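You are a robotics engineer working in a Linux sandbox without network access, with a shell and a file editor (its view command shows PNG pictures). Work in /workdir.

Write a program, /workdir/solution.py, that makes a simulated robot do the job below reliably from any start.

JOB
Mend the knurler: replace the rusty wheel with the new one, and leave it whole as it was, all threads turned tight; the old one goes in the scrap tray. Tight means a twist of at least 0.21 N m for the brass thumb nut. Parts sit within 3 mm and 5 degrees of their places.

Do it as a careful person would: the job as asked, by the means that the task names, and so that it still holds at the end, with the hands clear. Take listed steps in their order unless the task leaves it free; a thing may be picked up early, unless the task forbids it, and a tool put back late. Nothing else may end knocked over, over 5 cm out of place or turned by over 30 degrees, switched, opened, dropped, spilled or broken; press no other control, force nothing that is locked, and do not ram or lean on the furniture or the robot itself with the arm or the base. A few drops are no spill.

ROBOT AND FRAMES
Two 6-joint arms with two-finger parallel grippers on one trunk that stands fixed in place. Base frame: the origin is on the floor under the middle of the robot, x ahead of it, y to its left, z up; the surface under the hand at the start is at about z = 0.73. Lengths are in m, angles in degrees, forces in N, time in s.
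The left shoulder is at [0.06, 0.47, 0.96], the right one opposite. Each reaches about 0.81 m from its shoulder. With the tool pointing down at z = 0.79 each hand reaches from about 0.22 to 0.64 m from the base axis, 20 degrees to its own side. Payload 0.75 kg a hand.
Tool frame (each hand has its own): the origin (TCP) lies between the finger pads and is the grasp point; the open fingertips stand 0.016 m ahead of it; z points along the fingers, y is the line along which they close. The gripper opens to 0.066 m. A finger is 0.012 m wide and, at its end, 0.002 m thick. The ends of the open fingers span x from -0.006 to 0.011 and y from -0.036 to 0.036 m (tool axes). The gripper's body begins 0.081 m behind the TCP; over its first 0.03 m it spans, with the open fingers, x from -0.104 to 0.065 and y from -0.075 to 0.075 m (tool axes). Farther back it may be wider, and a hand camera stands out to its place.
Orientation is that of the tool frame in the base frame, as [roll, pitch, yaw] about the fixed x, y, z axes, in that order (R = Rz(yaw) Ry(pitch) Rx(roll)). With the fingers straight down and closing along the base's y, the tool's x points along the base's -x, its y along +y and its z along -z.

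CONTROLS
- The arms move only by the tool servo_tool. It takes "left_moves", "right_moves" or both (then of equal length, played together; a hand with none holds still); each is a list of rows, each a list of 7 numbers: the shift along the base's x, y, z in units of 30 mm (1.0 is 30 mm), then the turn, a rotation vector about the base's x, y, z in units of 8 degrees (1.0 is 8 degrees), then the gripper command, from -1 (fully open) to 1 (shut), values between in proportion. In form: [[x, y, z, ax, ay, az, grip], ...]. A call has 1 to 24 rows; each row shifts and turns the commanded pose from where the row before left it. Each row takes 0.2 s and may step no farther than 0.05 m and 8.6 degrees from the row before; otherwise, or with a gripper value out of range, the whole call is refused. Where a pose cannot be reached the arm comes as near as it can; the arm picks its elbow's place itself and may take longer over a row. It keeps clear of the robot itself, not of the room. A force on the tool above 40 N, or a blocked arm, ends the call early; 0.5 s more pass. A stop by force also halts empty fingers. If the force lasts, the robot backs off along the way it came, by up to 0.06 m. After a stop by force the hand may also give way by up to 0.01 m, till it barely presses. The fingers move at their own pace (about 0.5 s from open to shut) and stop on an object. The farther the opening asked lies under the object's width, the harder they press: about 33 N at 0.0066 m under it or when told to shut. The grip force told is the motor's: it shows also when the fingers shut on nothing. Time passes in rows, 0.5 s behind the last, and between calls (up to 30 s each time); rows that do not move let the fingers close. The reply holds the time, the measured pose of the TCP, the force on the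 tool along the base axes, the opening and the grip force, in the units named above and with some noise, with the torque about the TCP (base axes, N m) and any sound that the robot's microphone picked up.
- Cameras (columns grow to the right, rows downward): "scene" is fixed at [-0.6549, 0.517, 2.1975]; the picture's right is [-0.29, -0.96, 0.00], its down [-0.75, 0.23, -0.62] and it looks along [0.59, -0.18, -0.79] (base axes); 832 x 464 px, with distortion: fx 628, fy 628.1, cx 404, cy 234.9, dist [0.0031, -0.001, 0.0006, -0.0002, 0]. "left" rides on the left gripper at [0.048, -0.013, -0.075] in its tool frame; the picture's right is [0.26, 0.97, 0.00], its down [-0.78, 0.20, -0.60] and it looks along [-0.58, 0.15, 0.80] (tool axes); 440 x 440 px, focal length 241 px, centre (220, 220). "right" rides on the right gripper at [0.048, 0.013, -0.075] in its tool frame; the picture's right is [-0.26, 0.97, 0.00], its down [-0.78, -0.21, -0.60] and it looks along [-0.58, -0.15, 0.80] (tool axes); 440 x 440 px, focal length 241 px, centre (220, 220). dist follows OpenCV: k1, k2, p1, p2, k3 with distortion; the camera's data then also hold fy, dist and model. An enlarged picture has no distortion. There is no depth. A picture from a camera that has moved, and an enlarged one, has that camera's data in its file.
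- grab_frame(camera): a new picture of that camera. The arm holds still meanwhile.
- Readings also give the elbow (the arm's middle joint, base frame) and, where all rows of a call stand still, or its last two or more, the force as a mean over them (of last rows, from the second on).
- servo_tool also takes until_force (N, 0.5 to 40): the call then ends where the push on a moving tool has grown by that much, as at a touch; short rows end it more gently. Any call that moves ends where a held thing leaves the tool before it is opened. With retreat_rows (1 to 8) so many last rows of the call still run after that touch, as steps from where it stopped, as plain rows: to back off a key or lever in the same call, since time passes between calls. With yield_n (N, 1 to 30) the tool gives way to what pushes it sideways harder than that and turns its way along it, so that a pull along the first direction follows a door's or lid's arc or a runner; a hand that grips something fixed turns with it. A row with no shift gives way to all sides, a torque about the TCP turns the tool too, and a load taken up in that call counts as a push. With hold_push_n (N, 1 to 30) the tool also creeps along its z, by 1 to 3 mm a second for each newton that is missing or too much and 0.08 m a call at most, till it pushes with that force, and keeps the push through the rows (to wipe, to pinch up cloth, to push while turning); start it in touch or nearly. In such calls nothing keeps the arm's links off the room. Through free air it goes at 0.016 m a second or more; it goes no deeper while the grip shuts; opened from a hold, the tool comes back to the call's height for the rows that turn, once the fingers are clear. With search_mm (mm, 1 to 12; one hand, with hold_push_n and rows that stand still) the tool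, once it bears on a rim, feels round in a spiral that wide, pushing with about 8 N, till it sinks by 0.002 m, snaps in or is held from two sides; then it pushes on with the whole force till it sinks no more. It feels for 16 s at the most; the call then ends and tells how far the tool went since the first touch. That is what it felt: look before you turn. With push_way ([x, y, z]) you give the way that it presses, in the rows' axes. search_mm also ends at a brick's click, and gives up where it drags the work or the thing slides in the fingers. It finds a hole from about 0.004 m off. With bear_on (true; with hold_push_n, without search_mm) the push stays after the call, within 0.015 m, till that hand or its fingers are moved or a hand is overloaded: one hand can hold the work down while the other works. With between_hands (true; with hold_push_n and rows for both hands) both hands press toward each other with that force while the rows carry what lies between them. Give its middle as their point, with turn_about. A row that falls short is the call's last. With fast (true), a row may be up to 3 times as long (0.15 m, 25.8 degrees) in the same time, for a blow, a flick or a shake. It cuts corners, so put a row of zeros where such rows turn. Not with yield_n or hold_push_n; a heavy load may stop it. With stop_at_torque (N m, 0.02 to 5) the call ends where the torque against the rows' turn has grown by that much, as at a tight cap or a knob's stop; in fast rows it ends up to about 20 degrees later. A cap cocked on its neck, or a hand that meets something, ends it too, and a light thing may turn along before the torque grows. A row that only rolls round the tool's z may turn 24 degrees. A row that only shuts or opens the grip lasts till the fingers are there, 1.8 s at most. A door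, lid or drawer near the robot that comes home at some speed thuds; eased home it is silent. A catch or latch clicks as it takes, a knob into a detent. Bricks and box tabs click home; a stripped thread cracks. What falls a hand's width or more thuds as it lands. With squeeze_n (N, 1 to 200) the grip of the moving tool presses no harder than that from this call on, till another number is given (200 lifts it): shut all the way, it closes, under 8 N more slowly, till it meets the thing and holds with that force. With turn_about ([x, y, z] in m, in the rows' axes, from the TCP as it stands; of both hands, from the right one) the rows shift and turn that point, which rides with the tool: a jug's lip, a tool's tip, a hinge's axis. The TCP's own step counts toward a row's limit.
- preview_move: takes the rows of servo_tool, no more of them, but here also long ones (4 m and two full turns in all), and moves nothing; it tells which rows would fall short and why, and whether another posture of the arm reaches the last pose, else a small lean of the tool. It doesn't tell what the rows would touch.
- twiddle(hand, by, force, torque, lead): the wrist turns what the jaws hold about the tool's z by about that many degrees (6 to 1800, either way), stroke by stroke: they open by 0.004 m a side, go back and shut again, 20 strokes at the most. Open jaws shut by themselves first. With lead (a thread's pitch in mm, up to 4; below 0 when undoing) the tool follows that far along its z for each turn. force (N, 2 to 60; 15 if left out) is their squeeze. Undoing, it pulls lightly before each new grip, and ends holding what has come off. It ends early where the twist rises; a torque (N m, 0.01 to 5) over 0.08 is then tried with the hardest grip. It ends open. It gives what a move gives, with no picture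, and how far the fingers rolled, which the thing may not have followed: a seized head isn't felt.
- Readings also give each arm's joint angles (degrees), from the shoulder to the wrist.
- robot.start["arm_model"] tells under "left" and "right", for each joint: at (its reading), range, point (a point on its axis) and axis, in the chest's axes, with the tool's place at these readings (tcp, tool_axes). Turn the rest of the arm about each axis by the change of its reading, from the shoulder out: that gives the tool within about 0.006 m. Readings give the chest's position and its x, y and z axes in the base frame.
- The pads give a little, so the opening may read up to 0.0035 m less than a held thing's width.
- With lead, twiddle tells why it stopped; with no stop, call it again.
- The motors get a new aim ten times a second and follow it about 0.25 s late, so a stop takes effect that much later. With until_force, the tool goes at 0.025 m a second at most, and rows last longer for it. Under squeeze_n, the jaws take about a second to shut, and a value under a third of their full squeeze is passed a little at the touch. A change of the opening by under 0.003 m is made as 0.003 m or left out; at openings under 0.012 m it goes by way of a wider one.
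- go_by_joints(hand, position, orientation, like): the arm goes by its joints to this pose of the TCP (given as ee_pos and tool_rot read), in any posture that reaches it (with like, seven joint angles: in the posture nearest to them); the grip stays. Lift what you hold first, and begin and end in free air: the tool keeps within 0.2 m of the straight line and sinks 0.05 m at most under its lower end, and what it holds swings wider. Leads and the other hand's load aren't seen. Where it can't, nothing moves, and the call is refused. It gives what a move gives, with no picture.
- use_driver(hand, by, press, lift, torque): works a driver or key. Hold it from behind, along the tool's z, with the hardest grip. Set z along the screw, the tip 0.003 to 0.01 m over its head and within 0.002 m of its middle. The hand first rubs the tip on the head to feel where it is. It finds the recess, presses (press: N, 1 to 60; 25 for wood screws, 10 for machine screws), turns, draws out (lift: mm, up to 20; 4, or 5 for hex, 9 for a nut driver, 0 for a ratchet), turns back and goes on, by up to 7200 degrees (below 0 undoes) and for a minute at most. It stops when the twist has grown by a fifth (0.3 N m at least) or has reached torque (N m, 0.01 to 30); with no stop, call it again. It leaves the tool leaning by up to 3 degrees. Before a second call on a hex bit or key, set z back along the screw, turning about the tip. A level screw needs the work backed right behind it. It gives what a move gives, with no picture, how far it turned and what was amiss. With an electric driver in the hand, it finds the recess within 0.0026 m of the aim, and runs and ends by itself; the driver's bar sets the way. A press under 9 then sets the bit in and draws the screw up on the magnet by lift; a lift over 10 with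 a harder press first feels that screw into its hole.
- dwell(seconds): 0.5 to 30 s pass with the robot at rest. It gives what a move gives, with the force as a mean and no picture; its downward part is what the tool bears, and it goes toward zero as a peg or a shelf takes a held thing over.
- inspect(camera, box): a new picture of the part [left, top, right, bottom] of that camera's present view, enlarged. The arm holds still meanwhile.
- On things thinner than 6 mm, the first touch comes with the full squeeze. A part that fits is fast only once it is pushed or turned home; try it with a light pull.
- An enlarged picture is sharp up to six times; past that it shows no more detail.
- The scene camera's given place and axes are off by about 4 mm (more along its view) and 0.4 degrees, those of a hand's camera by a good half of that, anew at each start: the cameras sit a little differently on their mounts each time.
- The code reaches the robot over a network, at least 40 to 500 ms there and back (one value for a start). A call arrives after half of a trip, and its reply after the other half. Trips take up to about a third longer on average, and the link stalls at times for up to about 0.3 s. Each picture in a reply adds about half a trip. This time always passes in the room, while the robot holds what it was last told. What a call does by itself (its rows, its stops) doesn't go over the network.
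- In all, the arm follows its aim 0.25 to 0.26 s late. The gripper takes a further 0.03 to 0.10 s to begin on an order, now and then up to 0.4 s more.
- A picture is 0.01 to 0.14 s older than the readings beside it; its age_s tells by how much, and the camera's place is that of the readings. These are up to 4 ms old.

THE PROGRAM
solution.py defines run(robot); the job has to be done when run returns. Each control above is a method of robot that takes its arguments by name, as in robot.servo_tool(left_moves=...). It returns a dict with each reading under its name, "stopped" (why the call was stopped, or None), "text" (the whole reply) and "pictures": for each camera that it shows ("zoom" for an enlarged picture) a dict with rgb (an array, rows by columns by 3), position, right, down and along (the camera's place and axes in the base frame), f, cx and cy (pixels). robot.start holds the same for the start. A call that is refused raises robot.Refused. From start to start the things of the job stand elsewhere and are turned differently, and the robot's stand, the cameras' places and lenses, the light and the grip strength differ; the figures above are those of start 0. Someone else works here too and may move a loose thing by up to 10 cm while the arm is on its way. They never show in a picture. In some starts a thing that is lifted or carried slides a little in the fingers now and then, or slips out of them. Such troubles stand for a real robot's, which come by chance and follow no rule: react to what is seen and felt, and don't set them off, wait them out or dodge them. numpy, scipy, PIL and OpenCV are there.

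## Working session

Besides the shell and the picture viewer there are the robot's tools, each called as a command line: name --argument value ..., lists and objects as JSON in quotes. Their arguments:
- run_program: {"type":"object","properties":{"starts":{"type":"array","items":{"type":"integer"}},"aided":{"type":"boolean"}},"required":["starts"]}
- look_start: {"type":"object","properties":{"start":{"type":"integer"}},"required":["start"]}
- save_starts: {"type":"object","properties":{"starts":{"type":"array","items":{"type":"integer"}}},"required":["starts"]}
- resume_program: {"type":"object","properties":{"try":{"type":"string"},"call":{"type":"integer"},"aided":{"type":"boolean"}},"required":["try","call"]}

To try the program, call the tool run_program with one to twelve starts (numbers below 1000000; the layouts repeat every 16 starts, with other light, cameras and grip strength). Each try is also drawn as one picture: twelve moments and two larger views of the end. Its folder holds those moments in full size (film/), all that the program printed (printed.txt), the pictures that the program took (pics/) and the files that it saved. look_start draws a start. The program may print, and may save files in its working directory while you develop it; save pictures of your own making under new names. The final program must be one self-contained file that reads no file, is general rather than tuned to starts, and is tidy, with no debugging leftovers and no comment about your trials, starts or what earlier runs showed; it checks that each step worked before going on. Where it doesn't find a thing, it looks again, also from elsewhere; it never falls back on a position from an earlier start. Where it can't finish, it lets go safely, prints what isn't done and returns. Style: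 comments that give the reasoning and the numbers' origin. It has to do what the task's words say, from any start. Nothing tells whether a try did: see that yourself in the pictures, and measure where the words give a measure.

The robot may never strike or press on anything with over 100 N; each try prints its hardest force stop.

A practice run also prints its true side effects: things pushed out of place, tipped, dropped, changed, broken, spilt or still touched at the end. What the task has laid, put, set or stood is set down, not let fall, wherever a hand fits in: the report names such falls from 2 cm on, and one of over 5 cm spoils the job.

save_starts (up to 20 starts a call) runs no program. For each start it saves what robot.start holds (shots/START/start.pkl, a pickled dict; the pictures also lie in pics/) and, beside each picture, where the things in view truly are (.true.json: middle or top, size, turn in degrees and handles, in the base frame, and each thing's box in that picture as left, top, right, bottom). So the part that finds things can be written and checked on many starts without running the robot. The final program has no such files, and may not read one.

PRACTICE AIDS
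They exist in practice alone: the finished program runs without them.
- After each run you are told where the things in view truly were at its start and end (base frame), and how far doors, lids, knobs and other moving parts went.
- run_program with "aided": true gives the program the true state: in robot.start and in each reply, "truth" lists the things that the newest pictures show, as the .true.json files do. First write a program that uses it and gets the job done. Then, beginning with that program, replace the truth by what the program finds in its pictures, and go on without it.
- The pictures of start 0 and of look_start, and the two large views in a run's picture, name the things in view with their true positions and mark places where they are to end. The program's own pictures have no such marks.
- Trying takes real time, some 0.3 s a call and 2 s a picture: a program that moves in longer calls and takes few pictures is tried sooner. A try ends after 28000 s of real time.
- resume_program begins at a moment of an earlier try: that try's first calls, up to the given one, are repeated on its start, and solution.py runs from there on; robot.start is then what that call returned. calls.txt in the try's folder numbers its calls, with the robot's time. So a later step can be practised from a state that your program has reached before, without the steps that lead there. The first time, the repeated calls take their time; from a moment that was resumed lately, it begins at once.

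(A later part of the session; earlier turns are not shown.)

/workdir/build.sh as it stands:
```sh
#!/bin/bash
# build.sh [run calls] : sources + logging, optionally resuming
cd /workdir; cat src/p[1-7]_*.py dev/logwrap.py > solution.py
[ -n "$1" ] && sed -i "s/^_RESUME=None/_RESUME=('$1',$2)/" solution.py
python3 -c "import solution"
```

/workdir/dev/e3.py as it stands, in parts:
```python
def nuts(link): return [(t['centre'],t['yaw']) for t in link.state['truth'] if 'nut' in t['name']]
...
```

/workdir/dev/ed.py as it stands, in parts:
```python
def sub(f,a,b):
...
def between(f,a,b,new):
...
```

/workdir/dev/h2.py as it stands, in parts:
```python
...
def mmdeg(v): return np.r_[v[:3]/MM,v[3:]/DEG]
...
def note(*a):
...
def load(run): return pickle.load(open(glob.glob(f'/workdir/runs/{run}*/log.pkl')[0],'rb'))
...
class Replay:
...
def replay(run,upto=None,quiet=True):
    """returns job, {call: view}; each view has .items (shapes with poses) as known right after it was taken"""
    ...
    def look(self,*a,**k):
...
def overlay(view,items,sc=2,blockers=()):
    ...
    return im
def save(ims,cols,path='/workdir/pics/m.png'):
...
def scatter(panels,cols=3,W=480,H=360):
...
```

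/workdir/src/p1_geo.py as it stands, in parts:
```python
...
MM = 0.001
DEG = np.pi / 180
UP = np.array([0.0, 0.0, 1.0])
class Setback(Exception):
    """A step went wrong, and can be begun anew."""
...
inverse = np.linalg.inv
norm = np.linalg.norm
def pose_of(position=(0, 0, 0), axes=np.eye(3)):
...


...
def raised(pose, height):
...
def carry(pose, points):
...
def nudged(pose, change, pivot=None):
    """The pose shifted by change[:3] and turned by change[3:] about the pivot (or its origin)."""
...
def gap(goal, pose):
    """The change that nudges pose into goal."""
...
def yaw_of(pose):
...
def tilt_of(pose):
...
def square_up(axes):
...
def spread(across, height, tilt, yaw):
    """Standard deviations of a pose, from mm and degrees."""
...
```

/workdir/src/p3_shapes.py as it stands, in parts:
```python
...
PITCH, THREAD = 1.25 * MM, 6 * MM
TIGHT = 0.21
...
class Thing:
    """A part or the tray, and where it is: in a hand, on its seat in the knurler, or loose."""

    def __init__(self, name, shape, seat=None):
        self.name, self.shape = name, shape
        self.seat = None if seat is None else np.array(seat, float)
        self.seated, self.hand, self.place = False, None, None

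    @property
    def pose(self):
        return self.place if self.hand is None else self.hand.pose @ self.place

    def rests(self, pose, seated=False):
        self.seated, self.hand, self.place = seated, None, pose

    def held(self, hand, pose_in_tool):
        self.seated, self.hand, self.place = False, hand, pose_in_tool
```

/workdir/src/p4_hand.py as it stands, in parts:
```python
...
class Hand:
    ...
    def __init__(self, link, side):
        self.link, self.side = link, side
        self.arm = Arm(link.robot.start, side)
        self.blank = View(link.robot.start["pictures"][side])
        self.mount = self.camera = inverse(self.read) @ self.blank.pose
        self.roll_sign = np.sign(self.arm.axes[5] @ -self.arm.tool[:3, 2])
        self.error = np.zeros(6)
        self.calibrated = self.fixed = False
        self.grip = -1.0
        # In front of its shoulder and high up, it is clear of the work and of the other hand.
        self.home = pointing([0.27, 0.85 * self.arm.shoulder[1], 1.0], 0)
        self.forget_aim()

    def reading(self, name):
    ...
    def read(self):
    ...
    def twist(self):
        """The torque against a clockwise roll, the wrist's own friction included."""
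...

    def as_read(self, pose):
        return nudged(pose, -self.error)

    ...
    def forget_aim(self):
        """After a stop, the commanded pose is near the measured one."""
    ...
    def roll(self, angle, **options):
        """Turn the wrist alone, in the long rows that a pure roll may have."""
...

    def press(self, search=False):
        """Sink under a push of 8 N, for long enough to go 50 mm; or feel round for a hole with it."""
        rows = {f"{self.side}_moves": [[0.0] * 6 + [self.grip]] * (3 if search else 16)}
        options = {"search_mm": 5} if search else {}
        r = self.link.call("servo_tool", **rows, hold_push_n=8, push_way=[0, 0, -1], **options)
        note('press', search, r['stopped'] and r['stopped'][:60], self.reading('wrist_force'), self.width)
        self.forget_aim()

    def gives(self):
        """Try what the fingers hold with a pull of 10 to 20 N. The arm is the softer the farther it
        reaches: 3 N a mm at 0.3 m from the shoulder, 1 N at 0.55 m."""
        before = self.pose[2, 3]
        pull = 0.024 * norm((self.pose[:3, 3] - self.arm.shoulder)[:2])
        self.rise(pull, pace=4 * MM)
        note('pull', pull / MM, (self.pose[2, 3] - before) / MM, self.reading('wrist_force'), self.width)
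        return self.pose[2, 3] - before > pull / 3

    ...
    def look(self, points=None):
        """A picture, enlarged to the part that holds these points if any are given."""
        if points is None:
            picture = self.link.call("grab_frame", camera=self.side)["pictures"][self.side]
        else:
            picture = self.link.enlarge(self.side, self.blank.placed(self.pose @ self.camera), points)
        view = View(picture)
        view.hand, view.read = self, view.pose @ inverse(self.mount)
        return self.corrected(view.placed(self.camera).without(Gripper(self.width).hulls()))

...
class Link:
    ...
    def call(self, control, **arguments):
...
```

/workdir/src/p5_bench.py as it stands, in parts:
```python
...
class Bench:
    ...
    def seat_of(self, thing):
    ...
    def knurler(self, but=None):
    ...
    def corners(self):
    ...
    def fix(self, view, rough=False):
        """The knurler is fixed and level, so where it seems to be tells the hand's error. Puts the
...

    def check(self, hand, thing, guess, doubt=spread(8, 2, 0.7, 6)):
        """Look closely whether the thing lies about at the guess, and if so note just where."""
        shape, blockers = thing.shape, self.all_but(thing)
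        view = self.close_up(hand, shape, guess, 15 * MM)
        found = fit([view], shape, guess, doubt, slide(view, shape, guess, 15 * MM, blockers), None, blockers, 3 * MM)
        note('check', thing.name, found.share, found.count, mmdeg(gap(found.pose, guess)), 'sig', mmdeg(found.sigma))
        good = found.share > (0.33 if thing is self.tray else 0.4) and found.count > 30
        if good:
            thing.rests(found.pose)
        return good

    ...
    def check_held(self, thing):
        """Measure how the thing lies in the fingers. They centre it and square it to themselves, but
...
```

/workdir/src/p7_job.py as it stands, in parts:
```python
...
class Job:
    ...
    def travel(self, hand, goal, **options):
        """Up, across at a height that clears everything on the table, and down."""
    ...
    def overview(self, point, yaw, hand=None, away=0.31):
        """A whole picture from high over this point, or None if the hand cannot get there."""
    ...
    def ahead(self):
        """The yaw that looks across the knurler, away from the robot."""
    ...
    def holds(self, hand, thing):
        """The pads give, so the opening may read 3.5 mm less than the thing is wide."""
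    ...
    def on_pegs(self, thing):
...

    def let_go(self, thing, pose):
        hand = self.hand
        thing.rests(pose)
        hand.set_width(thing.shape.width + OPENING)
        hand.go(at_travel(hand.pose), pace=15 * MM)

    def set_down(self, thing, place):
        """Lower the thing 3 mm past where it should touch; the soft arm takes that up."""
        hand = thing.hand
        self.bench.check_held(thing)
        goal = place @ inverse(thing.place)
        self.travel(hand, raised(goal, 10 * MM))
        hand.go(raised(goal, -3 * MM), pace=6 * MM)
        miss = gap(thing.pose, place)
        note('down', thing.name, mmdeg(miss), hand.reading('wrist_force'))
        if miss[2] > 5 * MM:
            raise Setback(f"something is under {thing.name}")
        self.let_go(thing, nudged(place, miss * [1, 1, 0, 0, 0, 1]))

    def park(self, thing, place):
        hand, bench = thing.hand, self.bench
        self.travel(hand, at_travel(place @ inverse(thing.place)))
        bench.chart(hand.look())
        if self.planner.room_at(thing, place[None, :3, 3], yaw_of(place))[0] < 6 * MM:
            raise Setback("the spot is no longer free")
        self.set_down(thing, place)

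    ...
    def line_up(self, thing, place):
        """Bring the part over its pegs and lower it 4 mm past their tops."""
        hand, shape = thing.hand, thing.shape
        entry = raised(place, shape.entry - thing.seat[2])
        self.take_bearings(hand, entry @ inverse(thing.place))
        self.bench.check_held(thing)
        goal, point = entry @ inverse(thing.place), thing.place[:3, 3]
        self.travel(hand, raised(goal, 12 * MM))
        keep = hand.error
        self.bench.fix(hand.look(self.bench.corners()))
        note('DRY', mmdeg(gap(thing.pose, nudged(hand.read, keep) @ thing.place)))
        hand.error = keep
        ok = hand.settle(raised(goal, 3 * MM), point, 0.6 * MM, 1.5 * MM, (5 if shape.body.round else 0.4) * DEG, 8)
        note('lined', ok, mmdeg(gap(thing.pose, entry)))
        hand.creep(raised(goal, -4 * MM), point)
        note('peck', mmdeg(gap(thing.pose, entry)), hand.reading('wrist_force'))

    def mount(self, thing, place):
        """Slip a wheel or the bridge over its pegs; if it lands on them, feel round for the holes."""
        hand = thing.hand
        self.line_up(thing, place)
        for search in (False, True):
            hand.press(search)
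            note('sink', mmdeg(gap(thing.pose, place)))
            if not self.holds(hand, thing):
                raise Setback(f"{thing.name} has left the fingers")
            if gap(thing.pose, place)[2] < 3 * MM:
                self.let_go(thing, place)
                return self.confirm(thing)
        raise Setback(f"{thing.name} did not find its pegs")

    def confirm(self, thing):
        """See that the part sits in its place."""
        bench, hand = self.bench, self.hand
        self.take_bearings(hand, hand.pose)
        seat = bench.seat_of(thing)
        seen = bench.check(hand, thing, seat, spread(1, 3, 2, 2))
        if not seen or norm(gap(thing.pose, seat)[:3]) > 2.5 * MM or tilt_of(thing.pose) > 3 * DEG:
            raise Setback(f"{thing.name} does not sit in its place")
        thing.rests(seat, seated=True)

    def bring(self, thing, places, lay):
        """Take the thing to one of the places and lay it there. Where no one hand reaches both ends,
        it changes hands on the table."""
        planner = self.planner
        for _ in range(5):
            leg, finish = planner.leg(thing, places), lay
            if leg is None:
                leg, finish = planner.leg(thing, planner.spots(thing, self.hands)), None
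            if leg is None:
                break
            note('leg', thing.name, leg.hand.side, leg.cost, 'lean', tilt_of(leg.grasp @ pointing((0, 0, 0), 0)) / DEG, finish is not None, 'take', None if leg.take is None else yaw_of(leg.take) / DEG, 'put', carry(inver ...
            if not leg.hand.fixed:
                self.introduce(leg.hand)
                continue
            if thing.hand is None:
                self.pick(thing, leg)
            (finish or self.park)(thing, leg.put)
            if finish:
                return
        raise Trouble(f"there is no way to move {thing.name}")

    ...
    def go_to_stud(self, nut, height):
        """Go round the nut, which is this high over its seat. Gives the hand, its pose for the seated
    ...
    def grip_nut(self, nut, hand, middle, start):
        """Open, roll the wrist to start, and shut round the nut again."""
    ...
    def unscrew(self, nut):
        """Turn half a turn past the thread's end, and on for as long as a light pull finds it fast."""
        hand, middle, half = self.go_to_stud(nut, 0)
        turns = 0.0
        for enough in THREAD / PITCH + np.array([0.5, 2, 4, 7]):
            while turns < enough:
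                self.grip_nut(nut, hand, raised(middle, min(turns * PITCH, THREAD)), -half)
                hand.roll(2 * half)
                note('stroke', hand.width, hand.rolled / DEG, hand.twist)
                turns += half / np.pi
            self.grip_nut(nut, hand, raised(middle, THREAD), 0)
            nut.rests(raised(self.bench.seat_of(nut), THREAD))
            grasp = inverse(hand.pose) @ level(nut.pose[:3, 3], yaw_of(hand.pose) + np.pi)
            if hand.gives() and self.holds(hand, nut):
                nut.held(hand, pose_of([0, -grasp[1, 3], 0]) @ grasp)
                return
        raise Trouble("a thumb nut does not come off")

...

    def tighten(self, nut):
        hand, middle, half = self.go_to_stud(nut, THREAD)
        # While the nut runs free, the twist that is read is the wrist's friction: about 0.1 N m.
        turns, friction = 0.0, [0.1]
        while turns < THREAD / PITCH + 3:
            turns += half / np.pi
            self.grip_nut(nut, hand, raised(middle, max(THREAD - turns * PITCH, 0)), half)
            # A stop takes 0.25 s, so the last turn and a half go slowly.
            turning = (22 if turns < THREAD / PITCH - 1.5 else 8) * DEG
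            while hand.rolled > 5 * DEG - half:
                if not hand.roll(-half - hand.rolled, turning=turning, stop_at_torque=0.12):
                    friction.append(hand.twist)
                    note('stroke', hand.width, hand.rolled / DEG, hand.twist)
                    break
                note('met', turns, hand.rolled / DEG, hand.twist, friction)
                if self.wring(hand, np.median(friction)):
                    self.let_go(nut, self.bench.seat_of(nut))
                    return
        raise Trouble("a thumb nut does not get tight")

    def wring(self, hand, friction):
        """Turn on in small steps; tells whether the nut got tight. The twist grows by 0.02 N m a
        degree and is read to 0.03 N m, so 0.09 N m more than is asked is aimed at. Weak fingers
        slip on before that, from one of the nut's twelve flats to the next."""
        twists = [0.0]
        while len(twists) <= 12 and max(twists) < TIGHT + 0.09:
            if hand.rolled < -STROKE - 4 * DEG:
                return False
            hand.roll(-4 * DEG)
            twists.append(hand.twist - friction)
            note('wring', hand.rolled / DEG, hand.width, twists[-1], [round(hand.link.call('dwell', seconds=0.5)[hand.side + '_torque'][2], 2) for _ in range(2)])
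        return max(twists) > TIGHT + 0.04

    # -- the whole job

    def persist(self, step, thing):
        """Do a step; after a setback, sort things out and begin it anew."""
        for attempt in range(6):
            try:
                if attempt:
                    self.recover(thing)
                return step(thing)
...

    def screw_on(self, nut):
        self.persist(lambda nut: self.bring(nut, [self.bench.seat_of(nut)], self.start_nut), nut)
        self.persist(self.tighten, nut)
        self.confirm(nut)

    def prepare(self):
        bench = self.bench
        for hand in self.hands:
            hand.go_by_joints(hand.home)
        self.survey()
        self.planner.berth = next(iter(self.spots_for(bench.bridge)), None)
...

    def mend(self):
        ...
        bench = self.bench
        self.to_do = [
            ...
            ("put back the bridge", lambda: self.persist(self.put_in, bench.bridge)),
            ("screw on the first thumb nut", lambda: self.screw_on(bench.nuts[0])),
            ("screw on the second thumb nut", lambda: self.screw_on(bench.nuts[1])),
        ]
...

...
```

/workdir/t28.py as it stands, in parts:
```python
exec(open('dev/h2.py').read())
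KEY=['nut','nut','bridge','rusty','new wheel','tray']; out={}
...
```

View /workdir/pics/m.png

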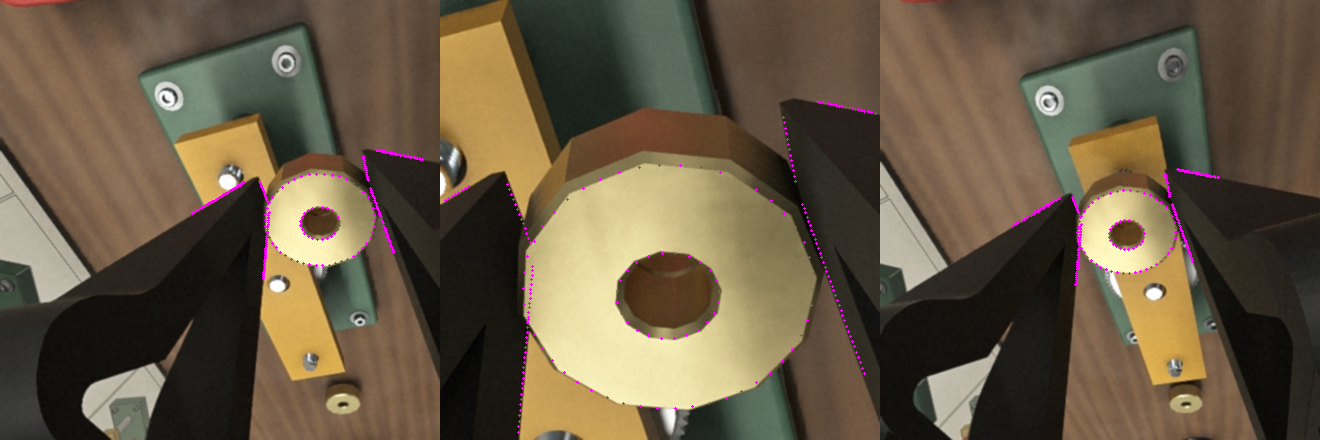

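```bash
cd /workdir && cat > t29.py <<'EOF'
exec(open('dev/h2.py').read())
job,V=replay('021_start30',245)
nut=job.bench.nuts[0]; hand=job.hands[1]; b=job.bench
st,log=load('021_start30')
ims=[]
for c in (240,244):
    v=V[c]
    K=b.knurler()
    ims.append(overlay(v,[(K,b.frame)],3,[(nut.shape,v.pose@inverse(hand.camera)@nut.place)])[30:1230,300:1080])
    p=inverse(b.frame)@v.pose@inverse(hand.camera)@nut.place
    print(c,p[:3,3]/MM, 'cam',(inverse(b.frame)@v.pose)[:3,3]/MM,v.focal,v.centre,v.size)
    for t in log[c-1][2]['truth']:
        print('  ',{k:x for k,x in t.items() if k in('name','centre','box','size')})
save(ims,2)
EOF
python3 t29.py | tail -n +5
```

```text
240 [ 60.77 -34.3   97.31] cam [112.63 -44.76 195.04] 379.5 [314.6 244.4] [440 440]
   {'name': 'new wheel', 'centre': [0.427, 0.035, 0.769], 'size': [0.048, 0.048, 0.022]}
   {'name': 'yellow bridge', 'centre': [0.427, 0.035, 0.786], 'size': [0.15, 0.032, 0.01]}
   {'name': 'brass thumb nut', 'centre': [0.432, 0.217, 0.738], 'size': [0.03, 0.03, 0.016]}
   {'name': 'brass thumb nut', 'centre': [0.392, -0.025, 0.836], 'size': [0.03, 0.03, 0.016]}
   {'name': 'rusty wheel', 'centre': [0.428, -0.134, 0.745], 'size': [0.048, 0.048, 0.022]}
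   {'name': 'scrap tray', 'size': [0.09, 0.11]}
   {'name': 'scrap tray', 'centre': [0.43, -0.135, 0.745], 'size': [0.1, 0.12, 0.03]}
   {'name': 'leaflet', 'centre': [0.657, 0.021, 0.863], 'size': [0.42, 0.193, 0.265]}
   {'name': 'stirrers', 'centre': [0.312, 0.34, 0.738], 'size': [0.09, 0.023, 0.017]}
   {'name': 'sample box right front ear', 'centre': [0.306, 0.43, 0.731]}
   {'name': 'sample box right side', 'centre': [0.408, 0.43, 0.731]}
   {'name': 'sample box wall top', 'centre': [0.281, 0.55, 0.731]}
   {'name': 'sample box inner wall', 'centre': [0.255, 0.55, 0.731]}
   {'name': 'sample box front wall', 'centre': [0.308, 0.55, 0.731]}
   {'name': 'black lids', 'centre': [0.437, 0.34, 0.738], 'size': [0.054, 0.054, 0.017]}
   {'name': 'sample box', 'centre': [0.408, 0.55, 0.731], 'size': [0.193, 0.153, 0.003]}
244 [57.51 -0.53 81.49] cam [110.06 -13.22 178.58] 340.4 [241.9 254. ] [440 440]
   {'name': 'new wheel', 'centre': [0.427, 0.035, 0.769], 'size': [0.048, 0.048, 0.022]}
   {'name': 'yellow bridge', 'centre': [0.427, 0.035, 0.786], 'size': [0.15, 0.032, 0.01]}
   {'name': 'brass thumb nut', 'centre': [0.432, 0.217, 0.738], 'size': [0.03, 0.03, 0.016]}
   {'name': 'brass thumb nut', 'centre': [0.425, -0.022, 0.82], 'size': [0.03, 0.03, 0.016]}
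   {'name': 'rusty wheel', 'centre': [0.428, -0.134, 0.745], 'size': [0.048, 0.048, 0.022]}
   {'name': 'scrap tray', 'size': [0.09, 0.11]}
   {'name': 'scrap tray', 'centre': [0.43, -0.135, 0.745], 'size': [0.1, 0.12, 0.03]}
   {'name': 'leaflet', 'centre': [0.657, 0.021, 0.863], 'size': [0.42, 0.193, 0.265]}
   {'name': 'stirrers', 'centre': [0.312, 0.34, 0.738], 'size': [0.09, 0.023, 0.017]}
   {'name': 'sample box right front ear', 'centre': [0.306, 0.43, 0.731]}
   {'name': 'sample box right side', 'centre': [0.408, 0.43, 0.731]}
   {'name': 'sample box wall top', 'centre': [0.281, 0.55, 0.731]}
   {'name': 'sample box inner wall', 'centre': [0.255, 0.55, 0.731]}
   {'name': 'sample box front wall', 'centre': [0.308, 0.55, 0.731]}
   {'name': 'black lids', 'centre': [0.437, 0.34, 0.738], 'size': [0.054, 0.054, 0.017]}
   {'name': 'sample box', 'centre': [0.408, 0.55, 0.731], 'size': [0.193, 0.153, 0.003]}
```

View /workdir/pics/m.png

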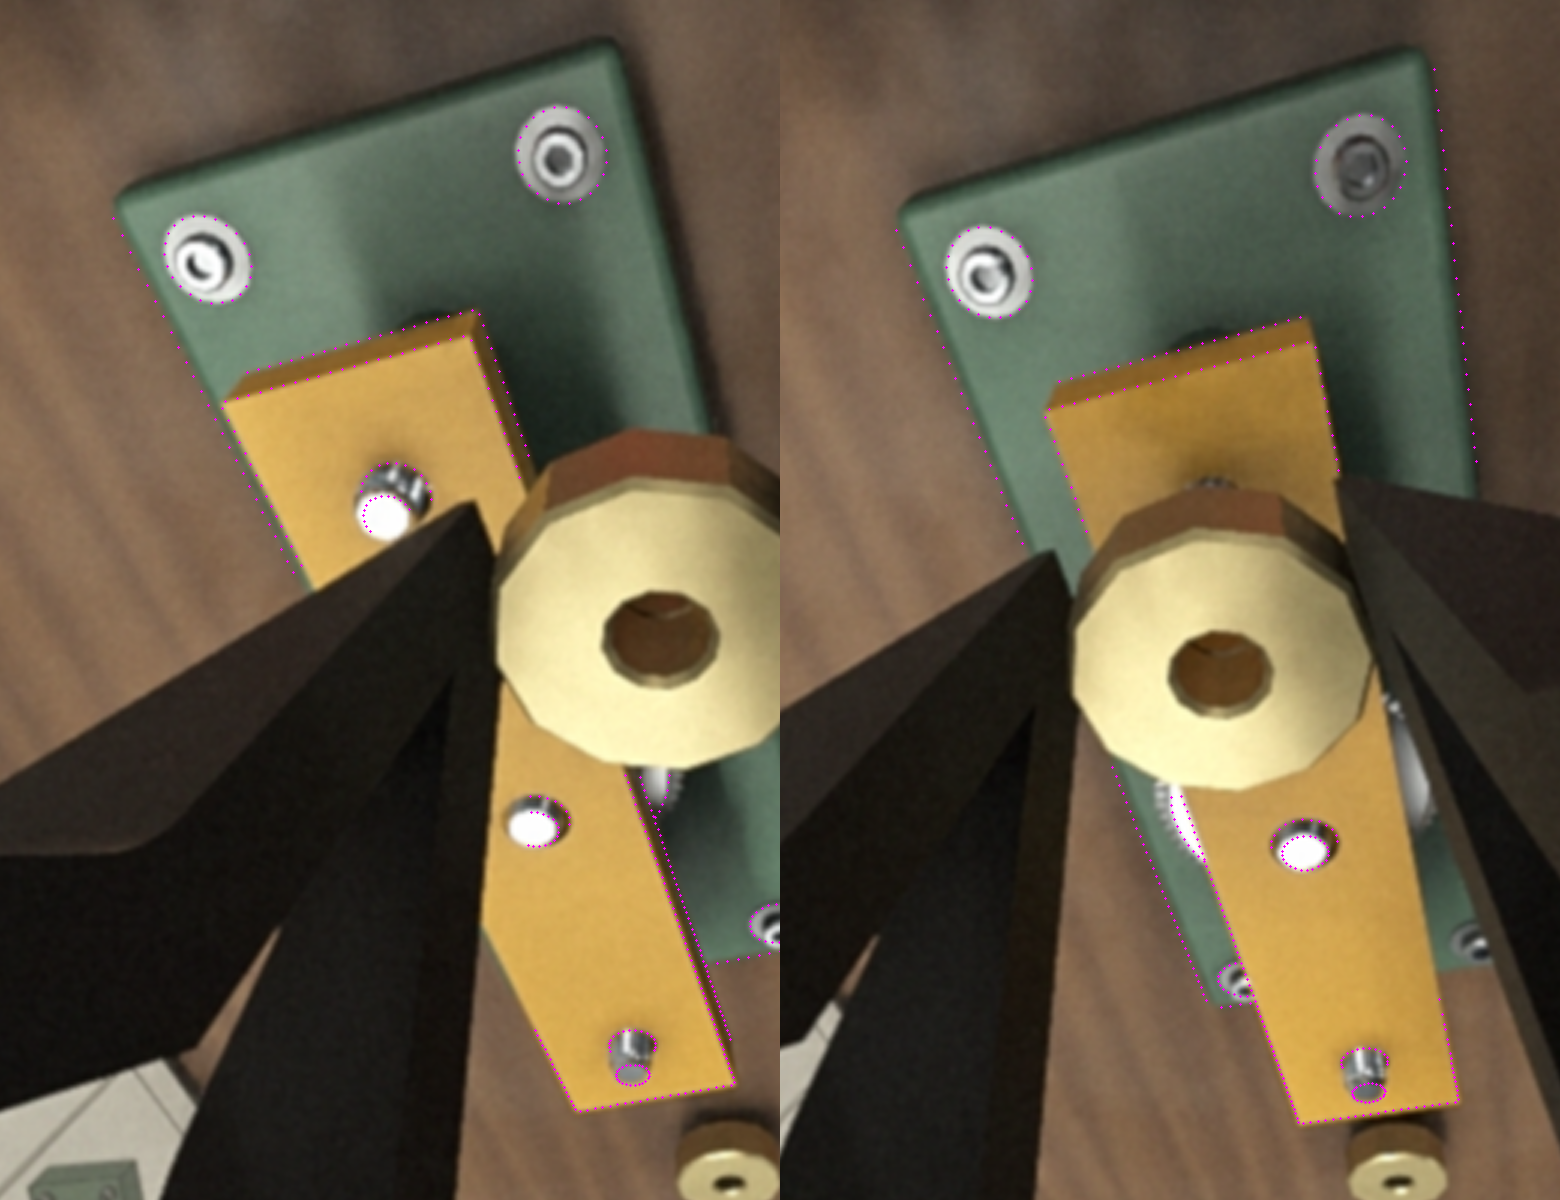

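```bash
cd /workdir && cat > t30.py <<'EOF'
exec(open('dev/h2.py').read())
for run in sys.argv[1:]:
    st,log=load(run)
    def rd(r,s): return pose_of(r[s+'_ee_pos'],Rotation.from_euler('xyz',r[s+'_tool_rot'],degrees=True).as_matrix())
    def cam(p): return pose_of(p['position'],square_up(np.column_stack([p['right'],p['down'],p['along']])))
    M={s:inverse(rd(st,s))@cam(st['pictures'][s]) for s in('left','right')}
    print(run,[M[s][:3,3]/MM for s in M])
    last=st; D={}
    for i,(n,k,r) in enumerate(log):
        if 'left_ee_pos' in r: last=r
        for a,p in r.get('pictures',{}).items():
            s=k.get('camera') if a=='zoom' else a
            if s in M:
                d=mmdeg(gap(inverse(rd(last,s))@cam(p)@inverse(M[s]),np.eye(4))); D.setdefault((s,n,'left_ee_pos' in r),[]).append((i+1,d))
    for key,v in D.items():
        a=np.array([d for i,d in v]); print(key,len(a),'mean',a.mean(0),'sd',a.std(0))
    if run.endswith('30'): print([(i,d) for i,d in D[('right','inspect',False)] if 230<i<250]); print(log[239][2].keys(), log[239][2]['text'][:400])
EOF
python3 t30.py 021_start30 021_start32
```

```text
021_start30 [array([ 47.11, -13.34, -75.89]), array([ 47.52,  11.31, -73.65])]
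('left', 'inspect', False) 39 mean [-0.1   0.59  0.23  0.01 -0.04 -0.01] sd [0.53 0.58 0.34 0.06 0.07 0.07]
('left', 'grab_frame', False) 7 mean [ 0.1   0.33  0.12  0.02 -0.03 -0.04] sd [0.18 0.64 0.21 0.04 0.04 0.02]
('right', 'inspect', False) 16 mean [ 0.54  0.61  0.13  0.02 -0.05  0.01] sd [1.27 0.7  0.31 0.05 0.07 0.06]
('right', 'grab_frame', False) 2 mean [ 0.4  -0.19  0.31  0.04 -0.07  0.08] sd [1.28 0.06 0.   0.08 0.07 0.04]
[(234, array([ 0.95,  0.37,  0.61,  0.02, -0.05,  0.03])), (240, array([ 1.22,  1.  , -0.02, -0.03, -0.02, -0.03])), (241, array([ 0.84,  0.74, -0.01, -0.05, -0.  , -0.06])), (244, array([ 1.58,  1.53,  0.23,  0.04,  0.05, -0.01]))]
dict_keys(['stopped', 'text', '1.58 times; it has an f, cx and cy of its own', 'truth', 'pictures']) 1.58 times; it has an f, cx and cy of its own
021_start32 [array([ 48.49, -12.45, -75.76]), array([ 49.17,  13.18, -73.75])]
('left', 'inspect', False) 43 mean [-0.41 -0.34  0.31 -0.02 -0.06 -0.05] sd [0.49 0.89 0.31 0.06 0.09 0.05]
('left', 'grab_frame', False) 6 mean [-0.28 -0.29  0.08 -0.01 -0.07 -0.11] sd [0.38 0.79 0.21 0.03 0.05 0.04]
```

```bash
cd /workdir && cat > t30.py <<'EOF'
exec(open('dev/h2.py').read())
for run in sys.argv[1:]:
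    st,log=load(run)
    def rd(r,s): return pose_of(r[s+'_ee_pos'],Rotation.from_euler('xyz',r[s+'_tool_rot'],degrees=True).as_matrix())
    def cam(p): return pose_of(p['position'],square_up(np.column_stack([p['right'],p['down'],p['along']])))
    last=st; D={s:[(rd(st,s),cam(st['pictures'][s]))] for s in('left','right')}
    for i,(n,k,r) in enumerate(log):
        if 'left_ee_pos' in r: last=r
        for a,p in r.get('pictures',{}).items():
            s=k.get('camera') if a=='zoom' else a
            if s in D: D[s].append((rd(last,s),cam(p)))
    for s,v in D.items():
        if len(v)<5: continue
        y=np.concatenate([c[:3,3]-r[:3,3] for r,c in v])/MM
        for name,A in (('tool',np.vstack([r[:3,:3] for r,c in v])),('tool+base',np.vstack([np.c_[r[:3,:3],np.eye(3)[:,:2]] for r,c in v]))):
            x=np.linalg.lstsq(A,y,rcond=None)[0]; print(run,s,len(v),name,x,'rms',(y-A@x).reshape(-1,3).std(0),'start resid',(y-A@x)[:3])
EOF
python3 t30.py 021_start30 021_start32 021_start21 021_start42
```

```text
021_start30 left 47 tool [ 47.1  -12.79 -75.65] rms [0.42 0.46 0.3 ] start resid [-0.01 -0.55  0.23]
021_start30 left 47 tool+base [ 47.72 -12.6  -75.68   0.53  -0.76] rms [0.24 0.35 0.3 ] start resid [0.09 0.02 0.19]
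021_start30 right 19 tool [ 48.08  11.84 -73.46] rms [0.79 0.64 0.22] start resid [ 0.57 -0.53  0.19]
021_start30 right 19 tool+base [ 47.55  12.82 -73.47   0.31  -1.65] rms [0.39 0.44 0.21] start resid [-0.27  0.14  0.21]
021_start32 left 50 tool [ 48.17 -12.85 -75.43] rms [0.65 0.57 0.34] start resid [-0.31  0.4   0.34]
021_start32 left 50 tool+base [ 47.68 -12.49 -75.43  -0.83  -0.24] rms [0.49 0.55 0.35] start resid [0.03 0.29 0.35]
021_start21 left 50 tool [ 47.1  -12.94 -75.55] rms [0.49 0.57 0.33] start resid [-0.27 -0.33  0.25]
021_start21 left 50 tool+base [ 47.64 -12.77 -75.55   0.39  -0.64] rms [0.46 0.46 0.33] start resid [-0.13  0.13  0.24]
021_start21 right 7 tool [ 48.28  11.55 -74.12] rms [0.27 0.7  0.43] start resid [ 0.39 -0.36 -0.77]
021_start21 right 7 tool+base [ 47.58  11.8  -73.9   -0.53  -0.65] rms [0.23 0.65 0.43] start resid [ 0.21  0.05 -0.54]
021_start42 left 21 tool [ 47.59 -13.05 -75.47] rms [0.75 0.46 0.3 ] start resid [ 0.15 -0.26  0.08]
021_start42 left 21 tool+base [ 47.76 -12.47 -75.47  -0.11  -0.69] rms [0.67 0.48 0.3 ] start resid [ 0.43 -0.15  0.07]
021_start42 right 21 tool [ 48.55  12.65 -74.16] rms [0.65 0.54 0.2 ] start resid [ 0.76 -0.98 -0.1 ]
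021_start42 right 21 tool+base [ 48.14  13.4  -74.09   0.58  -0.92] rms [0.32 0.58 0.2 ] start resid [-0.22 -0.8  -0.01]
```

```bash
cd /workdir && cat > t30.py <<'EOF'
exec(open('dev/h2.py').read())
P=[]
for run in sys.argv[1:]:
    st,log=load(run)
    def rd(r,s): return pose_of(r[s+'_ee_pos'],Rotation.from_euler('xyz',r[s+'_tool_rot'],degrees=True).as_matrix())
    def cam(p): return pose_of(p['position'],square_up(np.column_stack([p['right'],p['down'],p['along']])))
    last=st; D={s:[(0,rd(st,s),cam(st['pictures'][s]),0)] for s in('left','right')}; k2=0
    for i,(n,k,r) in enumerate(log):
        if 'left_ee_pos' in r: last=r; k2=0
        for a,p in r.get('pictures',{}).items():
            s=k.get('camera') if a=='zoom' else a
            if s in D: k2+=1; D[s].append((last['clock'],rd(last,s),cam(p),k2))
    s='left'; v=D[s]; m=np.array([47.7,-12.6,-75.4])*MM
    d=np.array([c[:3,3]-carry(r,m) for t,r,c,k in v])/MM; T=[x[0] for x in v]
    P.append((run,T*3,d.T.ravel(),np.repeat([0,1,2],len(T))))
    rot=np.array([mmdeg(gap(c@inverse(inverse(v[0][1])@v[0][2]),r))[3:] for t,r,c,k in v])
    print(run,'corr',np.corrcoef(d.T,rot.T)[:3,3:].round(1).tolist())
scatter(P,2)
EOF
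python3 t30.py 021_start30 021_start32 021_start21 021_start42
```

```text
021_start30 corr [[-0.5, -0.4, -0.3], [0.2, 0.6, 0.1], [-0.2, -0.1, 0.3]]
021_start32 corr [[-0.6, 0.2, 0.2], [0.4, -0.0, -0.2], [-0.6, 0.2, 0.3]]
021_start21 corr [[0.1, 0.3, -0.1], [-0.2, -0.3, 0.1], [-0.0, 0.1, 0.0]]
021_start42 corr [[0.8, -0.3, 0.4], [-0.5, 0.2, -0.3], [-0.1, 0.2, 0.1]]
```

View /workdir/pics/m.png

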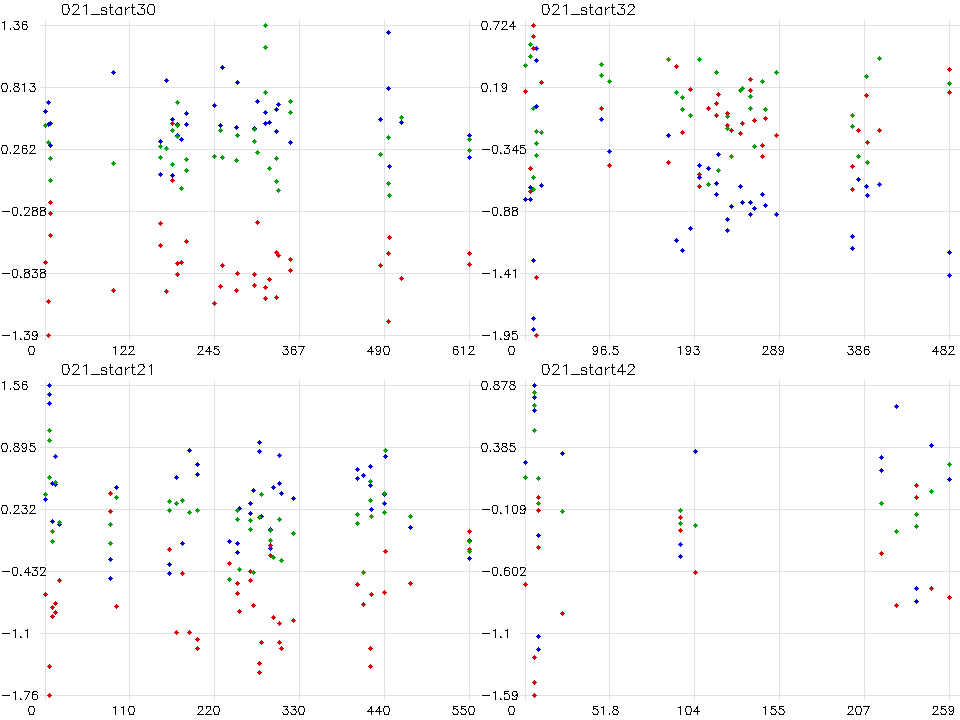

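```bash
cd /workdir && cp -r src old/src_021 && python3 - <<'EOF'
exec(open('dev/h2.py').read())
D={'left':[],'right':[]}
for f in sorted(glob.glob('shots/*/start.pkl')):
    st=pickle.load(open(f,'rb'))
    for s in D:
        r=pose_of(st[s+'_ee_pos'],Rotation.from_euler('xyz',st[s+'_tool_rot'],degrees=True).as_matrix())
        D[s].append(carry(inverse(r),st['pictures'][s]['position'])/MM)
for s in D: print(s,len(D[s]),np.mean(D[s],0),np.std(D[s],0))
EOF
cat > /tmp/e2.py <<'EOF'
exec(open('dev/ed.py').read())
sub(4,'''        self.mount = self.camera = inverse(self.read) @ self.blank.pose
''','''        # The camera is read at this place in the tool's frame (found by rolling the wrist), but for a
        # shift of a millimetre or so that stays fixed in the base frame.
        place = np.array([47.7, -12.6 if side == "left" else 12.6, -75.2]) * MM
        self.mount = self.camera = pose_of(place, self.read[:3, :3].T @ self.blank.pose[:3, :3])
        self.unshift = self.read @ self.mount @ inverse(self.blank.pose)
''')
sub(4,'view.hand, view.read = self, view.pose @ inverse(self.mount)','view.hand, view.read = self, self.unshift @ view.pose @ inverse(self.mount)')
between(4,'    def press(self, search=False):','    def gives(self):','''    def press(self, force, depth=0.0, **options):
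        """Sink till the tool bears this force, or by about depth: it goes 3 mm a row in free air."""
        rows = {f"{self.side}_moves": [[0.0] * 6 + [self.grip]] * (3 + int(depth / (3 * MM)))}
        r = self.link.call("servo_tool", **rows, hold_push_n=force, push_way=[0, 0, -1], **options)
        note('press', force, options, r['stopped'] and r['stopped'][:60], self.reading('wrist_force'), self.width)
        self.forget_aim()

''')
between(4,'    @property\n    def twist(self):','    def as_read(','')
sub(5,'doubt=spread(8, 2, 0.7, 6)','doubt=spread(8, 4, 0.7, 6)')
between(7,'    def set_down(self, thing, place):','    def park(self','''    def set_down(self, thing, place):
        """Away from the knurler a hand may be 8 mm off in height, so the thing is lowered by touch."""
        hand = thing.hand
        self.bench.check_held(thing)
        self.travel(hand, raised(place @ inverse(thing.place), 14 * MM))
        self.press(thing, 4, 24 * MM)
        miss = gap(thing.pose, place)
        note('down', thing.name, mmdeg(miss))
        if miss[2] > 12 * MM:
            raise Setback(f"something is under {thing.name}")
        self.let_go(thing, nudged(place, miss * [1, 1, 0, 0, 0, 1]))

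''')
sub(7,'''    def let_go(self, thing, pose):
''','''    def press(self, thing, force, depth=0.0, **options):
        thing.hand.press(force, depth, **options)
        if not self.holds(thing.hand, thing):
            raise Setback(f"{thing.name} has left the fingers")

    def let_go(self, thing, pose):
''')
sub(7,'''        keep = hand.error
        self.bench.fix(hand.look(self.bench.corners()))
        note('DRY', mmdeg(gap(thing.pose, nudged(hand.read, keep) @ thing.place)))
        hand.error = keep
''','''        # If enough of the knurler shows from here, this is the better measure.
        keep = hand.error
        self.bench.fix(hand.look(self.bench.corners()))
        note('close', mmdeg(gap(thing.pose, nudged(hand.read, keep) @ thing.place)))
''')
between(7,'    def mount(self, thing, place):','    def bring(self','''    def mount(self, thing, place):
        """Slip a wheel or the bridge over its pegs. Where it lands on them or sticks half way, the
        hand feels round for the holes."""
        self.line_up(thing, place)
        self.press(thing, 12, gap(thing.pose, place)[2])
        for _ in range(3):
            note('sink', mmdeg(gap(thing.pose, place)))
            if gap(thing.pose, place)[2] > 3 * MM:
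                self.press(thing, 12, search_mm=5)
        if gap(thing.pose, place)[2] > 3 * MM:
            raise Setback(f"{thing.name} did not go down its pegs")
        self.let_go(thing, place)
        self.confirm(thing)

    def confirm(self, thing):
        """See that the part sits in its place, well within the 3 mm and 5 degrees that are allowed."""
        bench, hand = self.bench, self.hand
        seat = bench.seat_of(thing)
        for yaw, away in ((yaw_of(hand.pose) + np.pi, 0.08), (self.ahead(), 0.14)):
            view = self.overview(seat[:3, 3] + UP * thing.shape.height, yaw, hand, away)
            if (view and bench.fix(view) and bench.check(hand, thing, seat, spread(1, 3, 2, 2))
                    and norm(gap(thing.pose, seat)[:3]) < 2.5 * MM and tilt_of(thing.pose) < 4 * DEG):
                return thing.rests(seat, seated=True)
        raise Setback(f"{thing.name} does not sit in its place")

''')
sub(7,'''                hand.press(search)
''','''                self.press(nut, 8, search_mm=5)
''')
between(7,'    def tighten(self, nut):','    # -- the whole job','''    def tighten(self, nut):
        """Run the nut down till the twist rises, then pull it tight."""
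        hand, middle, half = self.go_to_stud(nut, THREAD)
        turns = 0.0
        while turns < THREAD / PITCH + 3:
            turns += half / np.pi
            self.grip_nut(nut, hand, raised(middle, max(THREAD - turns * PITCH, 0)), half)
            # A stop takes 0.25 s, so the last turn and a half go slowly.
            turning = (22 if turns < THREAD / PITCH - 1.5 else 8) * DEG
            if hand.roll(-2 * half, turning=turning, stop_at_torque=0.12) and self.wring(nut, hand, middle):
                return self.let_go(nut, self.bench.seat_of(nut))
            note('stroke', hand.width, hand.rolled / DEG)
        raise Setback("a thumb nut does not get tight")

    def wring(self, nut, hand, middle):
        """Tells whether a slow turn meets a twist well over what is asked. The stop counts from the
        call's start, so a new grip first unloads the wrist. The twist grows by 0.018 N m a degree;
        fingers of usual strength slip at 0.4 N m, and for weaker ones there is a second, lower aim."""
        note('met', hand.rolled / DEG)
        for torque in (TIGHT + 0.09, TIGHT + 0.02):
            self.grip_nut(nut, hand, middle, 18 * DEG)
            was = hand.rolled
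            if hand.roll(-34 * DEG, turning=1.5 * DEG, stop_at_torque=torque):
                note('wrung', torque, (hand.rolled - was) / DEG)
                return True
        return False

''')
sub(7,"note('stroke', hand.width, hand.rolled / DEG, hand.twist)","note('stroke', hand.width, hand.rolled / DEG)")
between(7,'    def screw_on(self, nut):','    def prepare(self):','''    def screw_on(self, nut):
        """A nut that is found on its stud after a setback may sit askew, so it comes off first."""
        if nut.hand is None and self.on_pegs(nut):
            self.unscrew(nut)
        self.bring(nut, [self.bench.seat_of(nut)], self.start_nut)
        self.tighten(nut)
        self.confirm(nut)

''')
sub(7,'lambda: self.screw_on(bench.nuts[0])','lambda: self.persist(self.screw_on, bench.nuts[0])')
sub(7,'lambda: self.screw_on(bench.nuts[1])','lambda: self.persist(self.screw_on, bench.nuts[1])')
EOF
python3 /tmp/e2.py && ./build.sh && echo ok
```

```text
left 16 [ 47.7  -12.49 -75.57] [0.43 0.5  0.12]
right 16 [ 47.59  12.87 -73.85] [0.92 0.81 0.22]
ok
```

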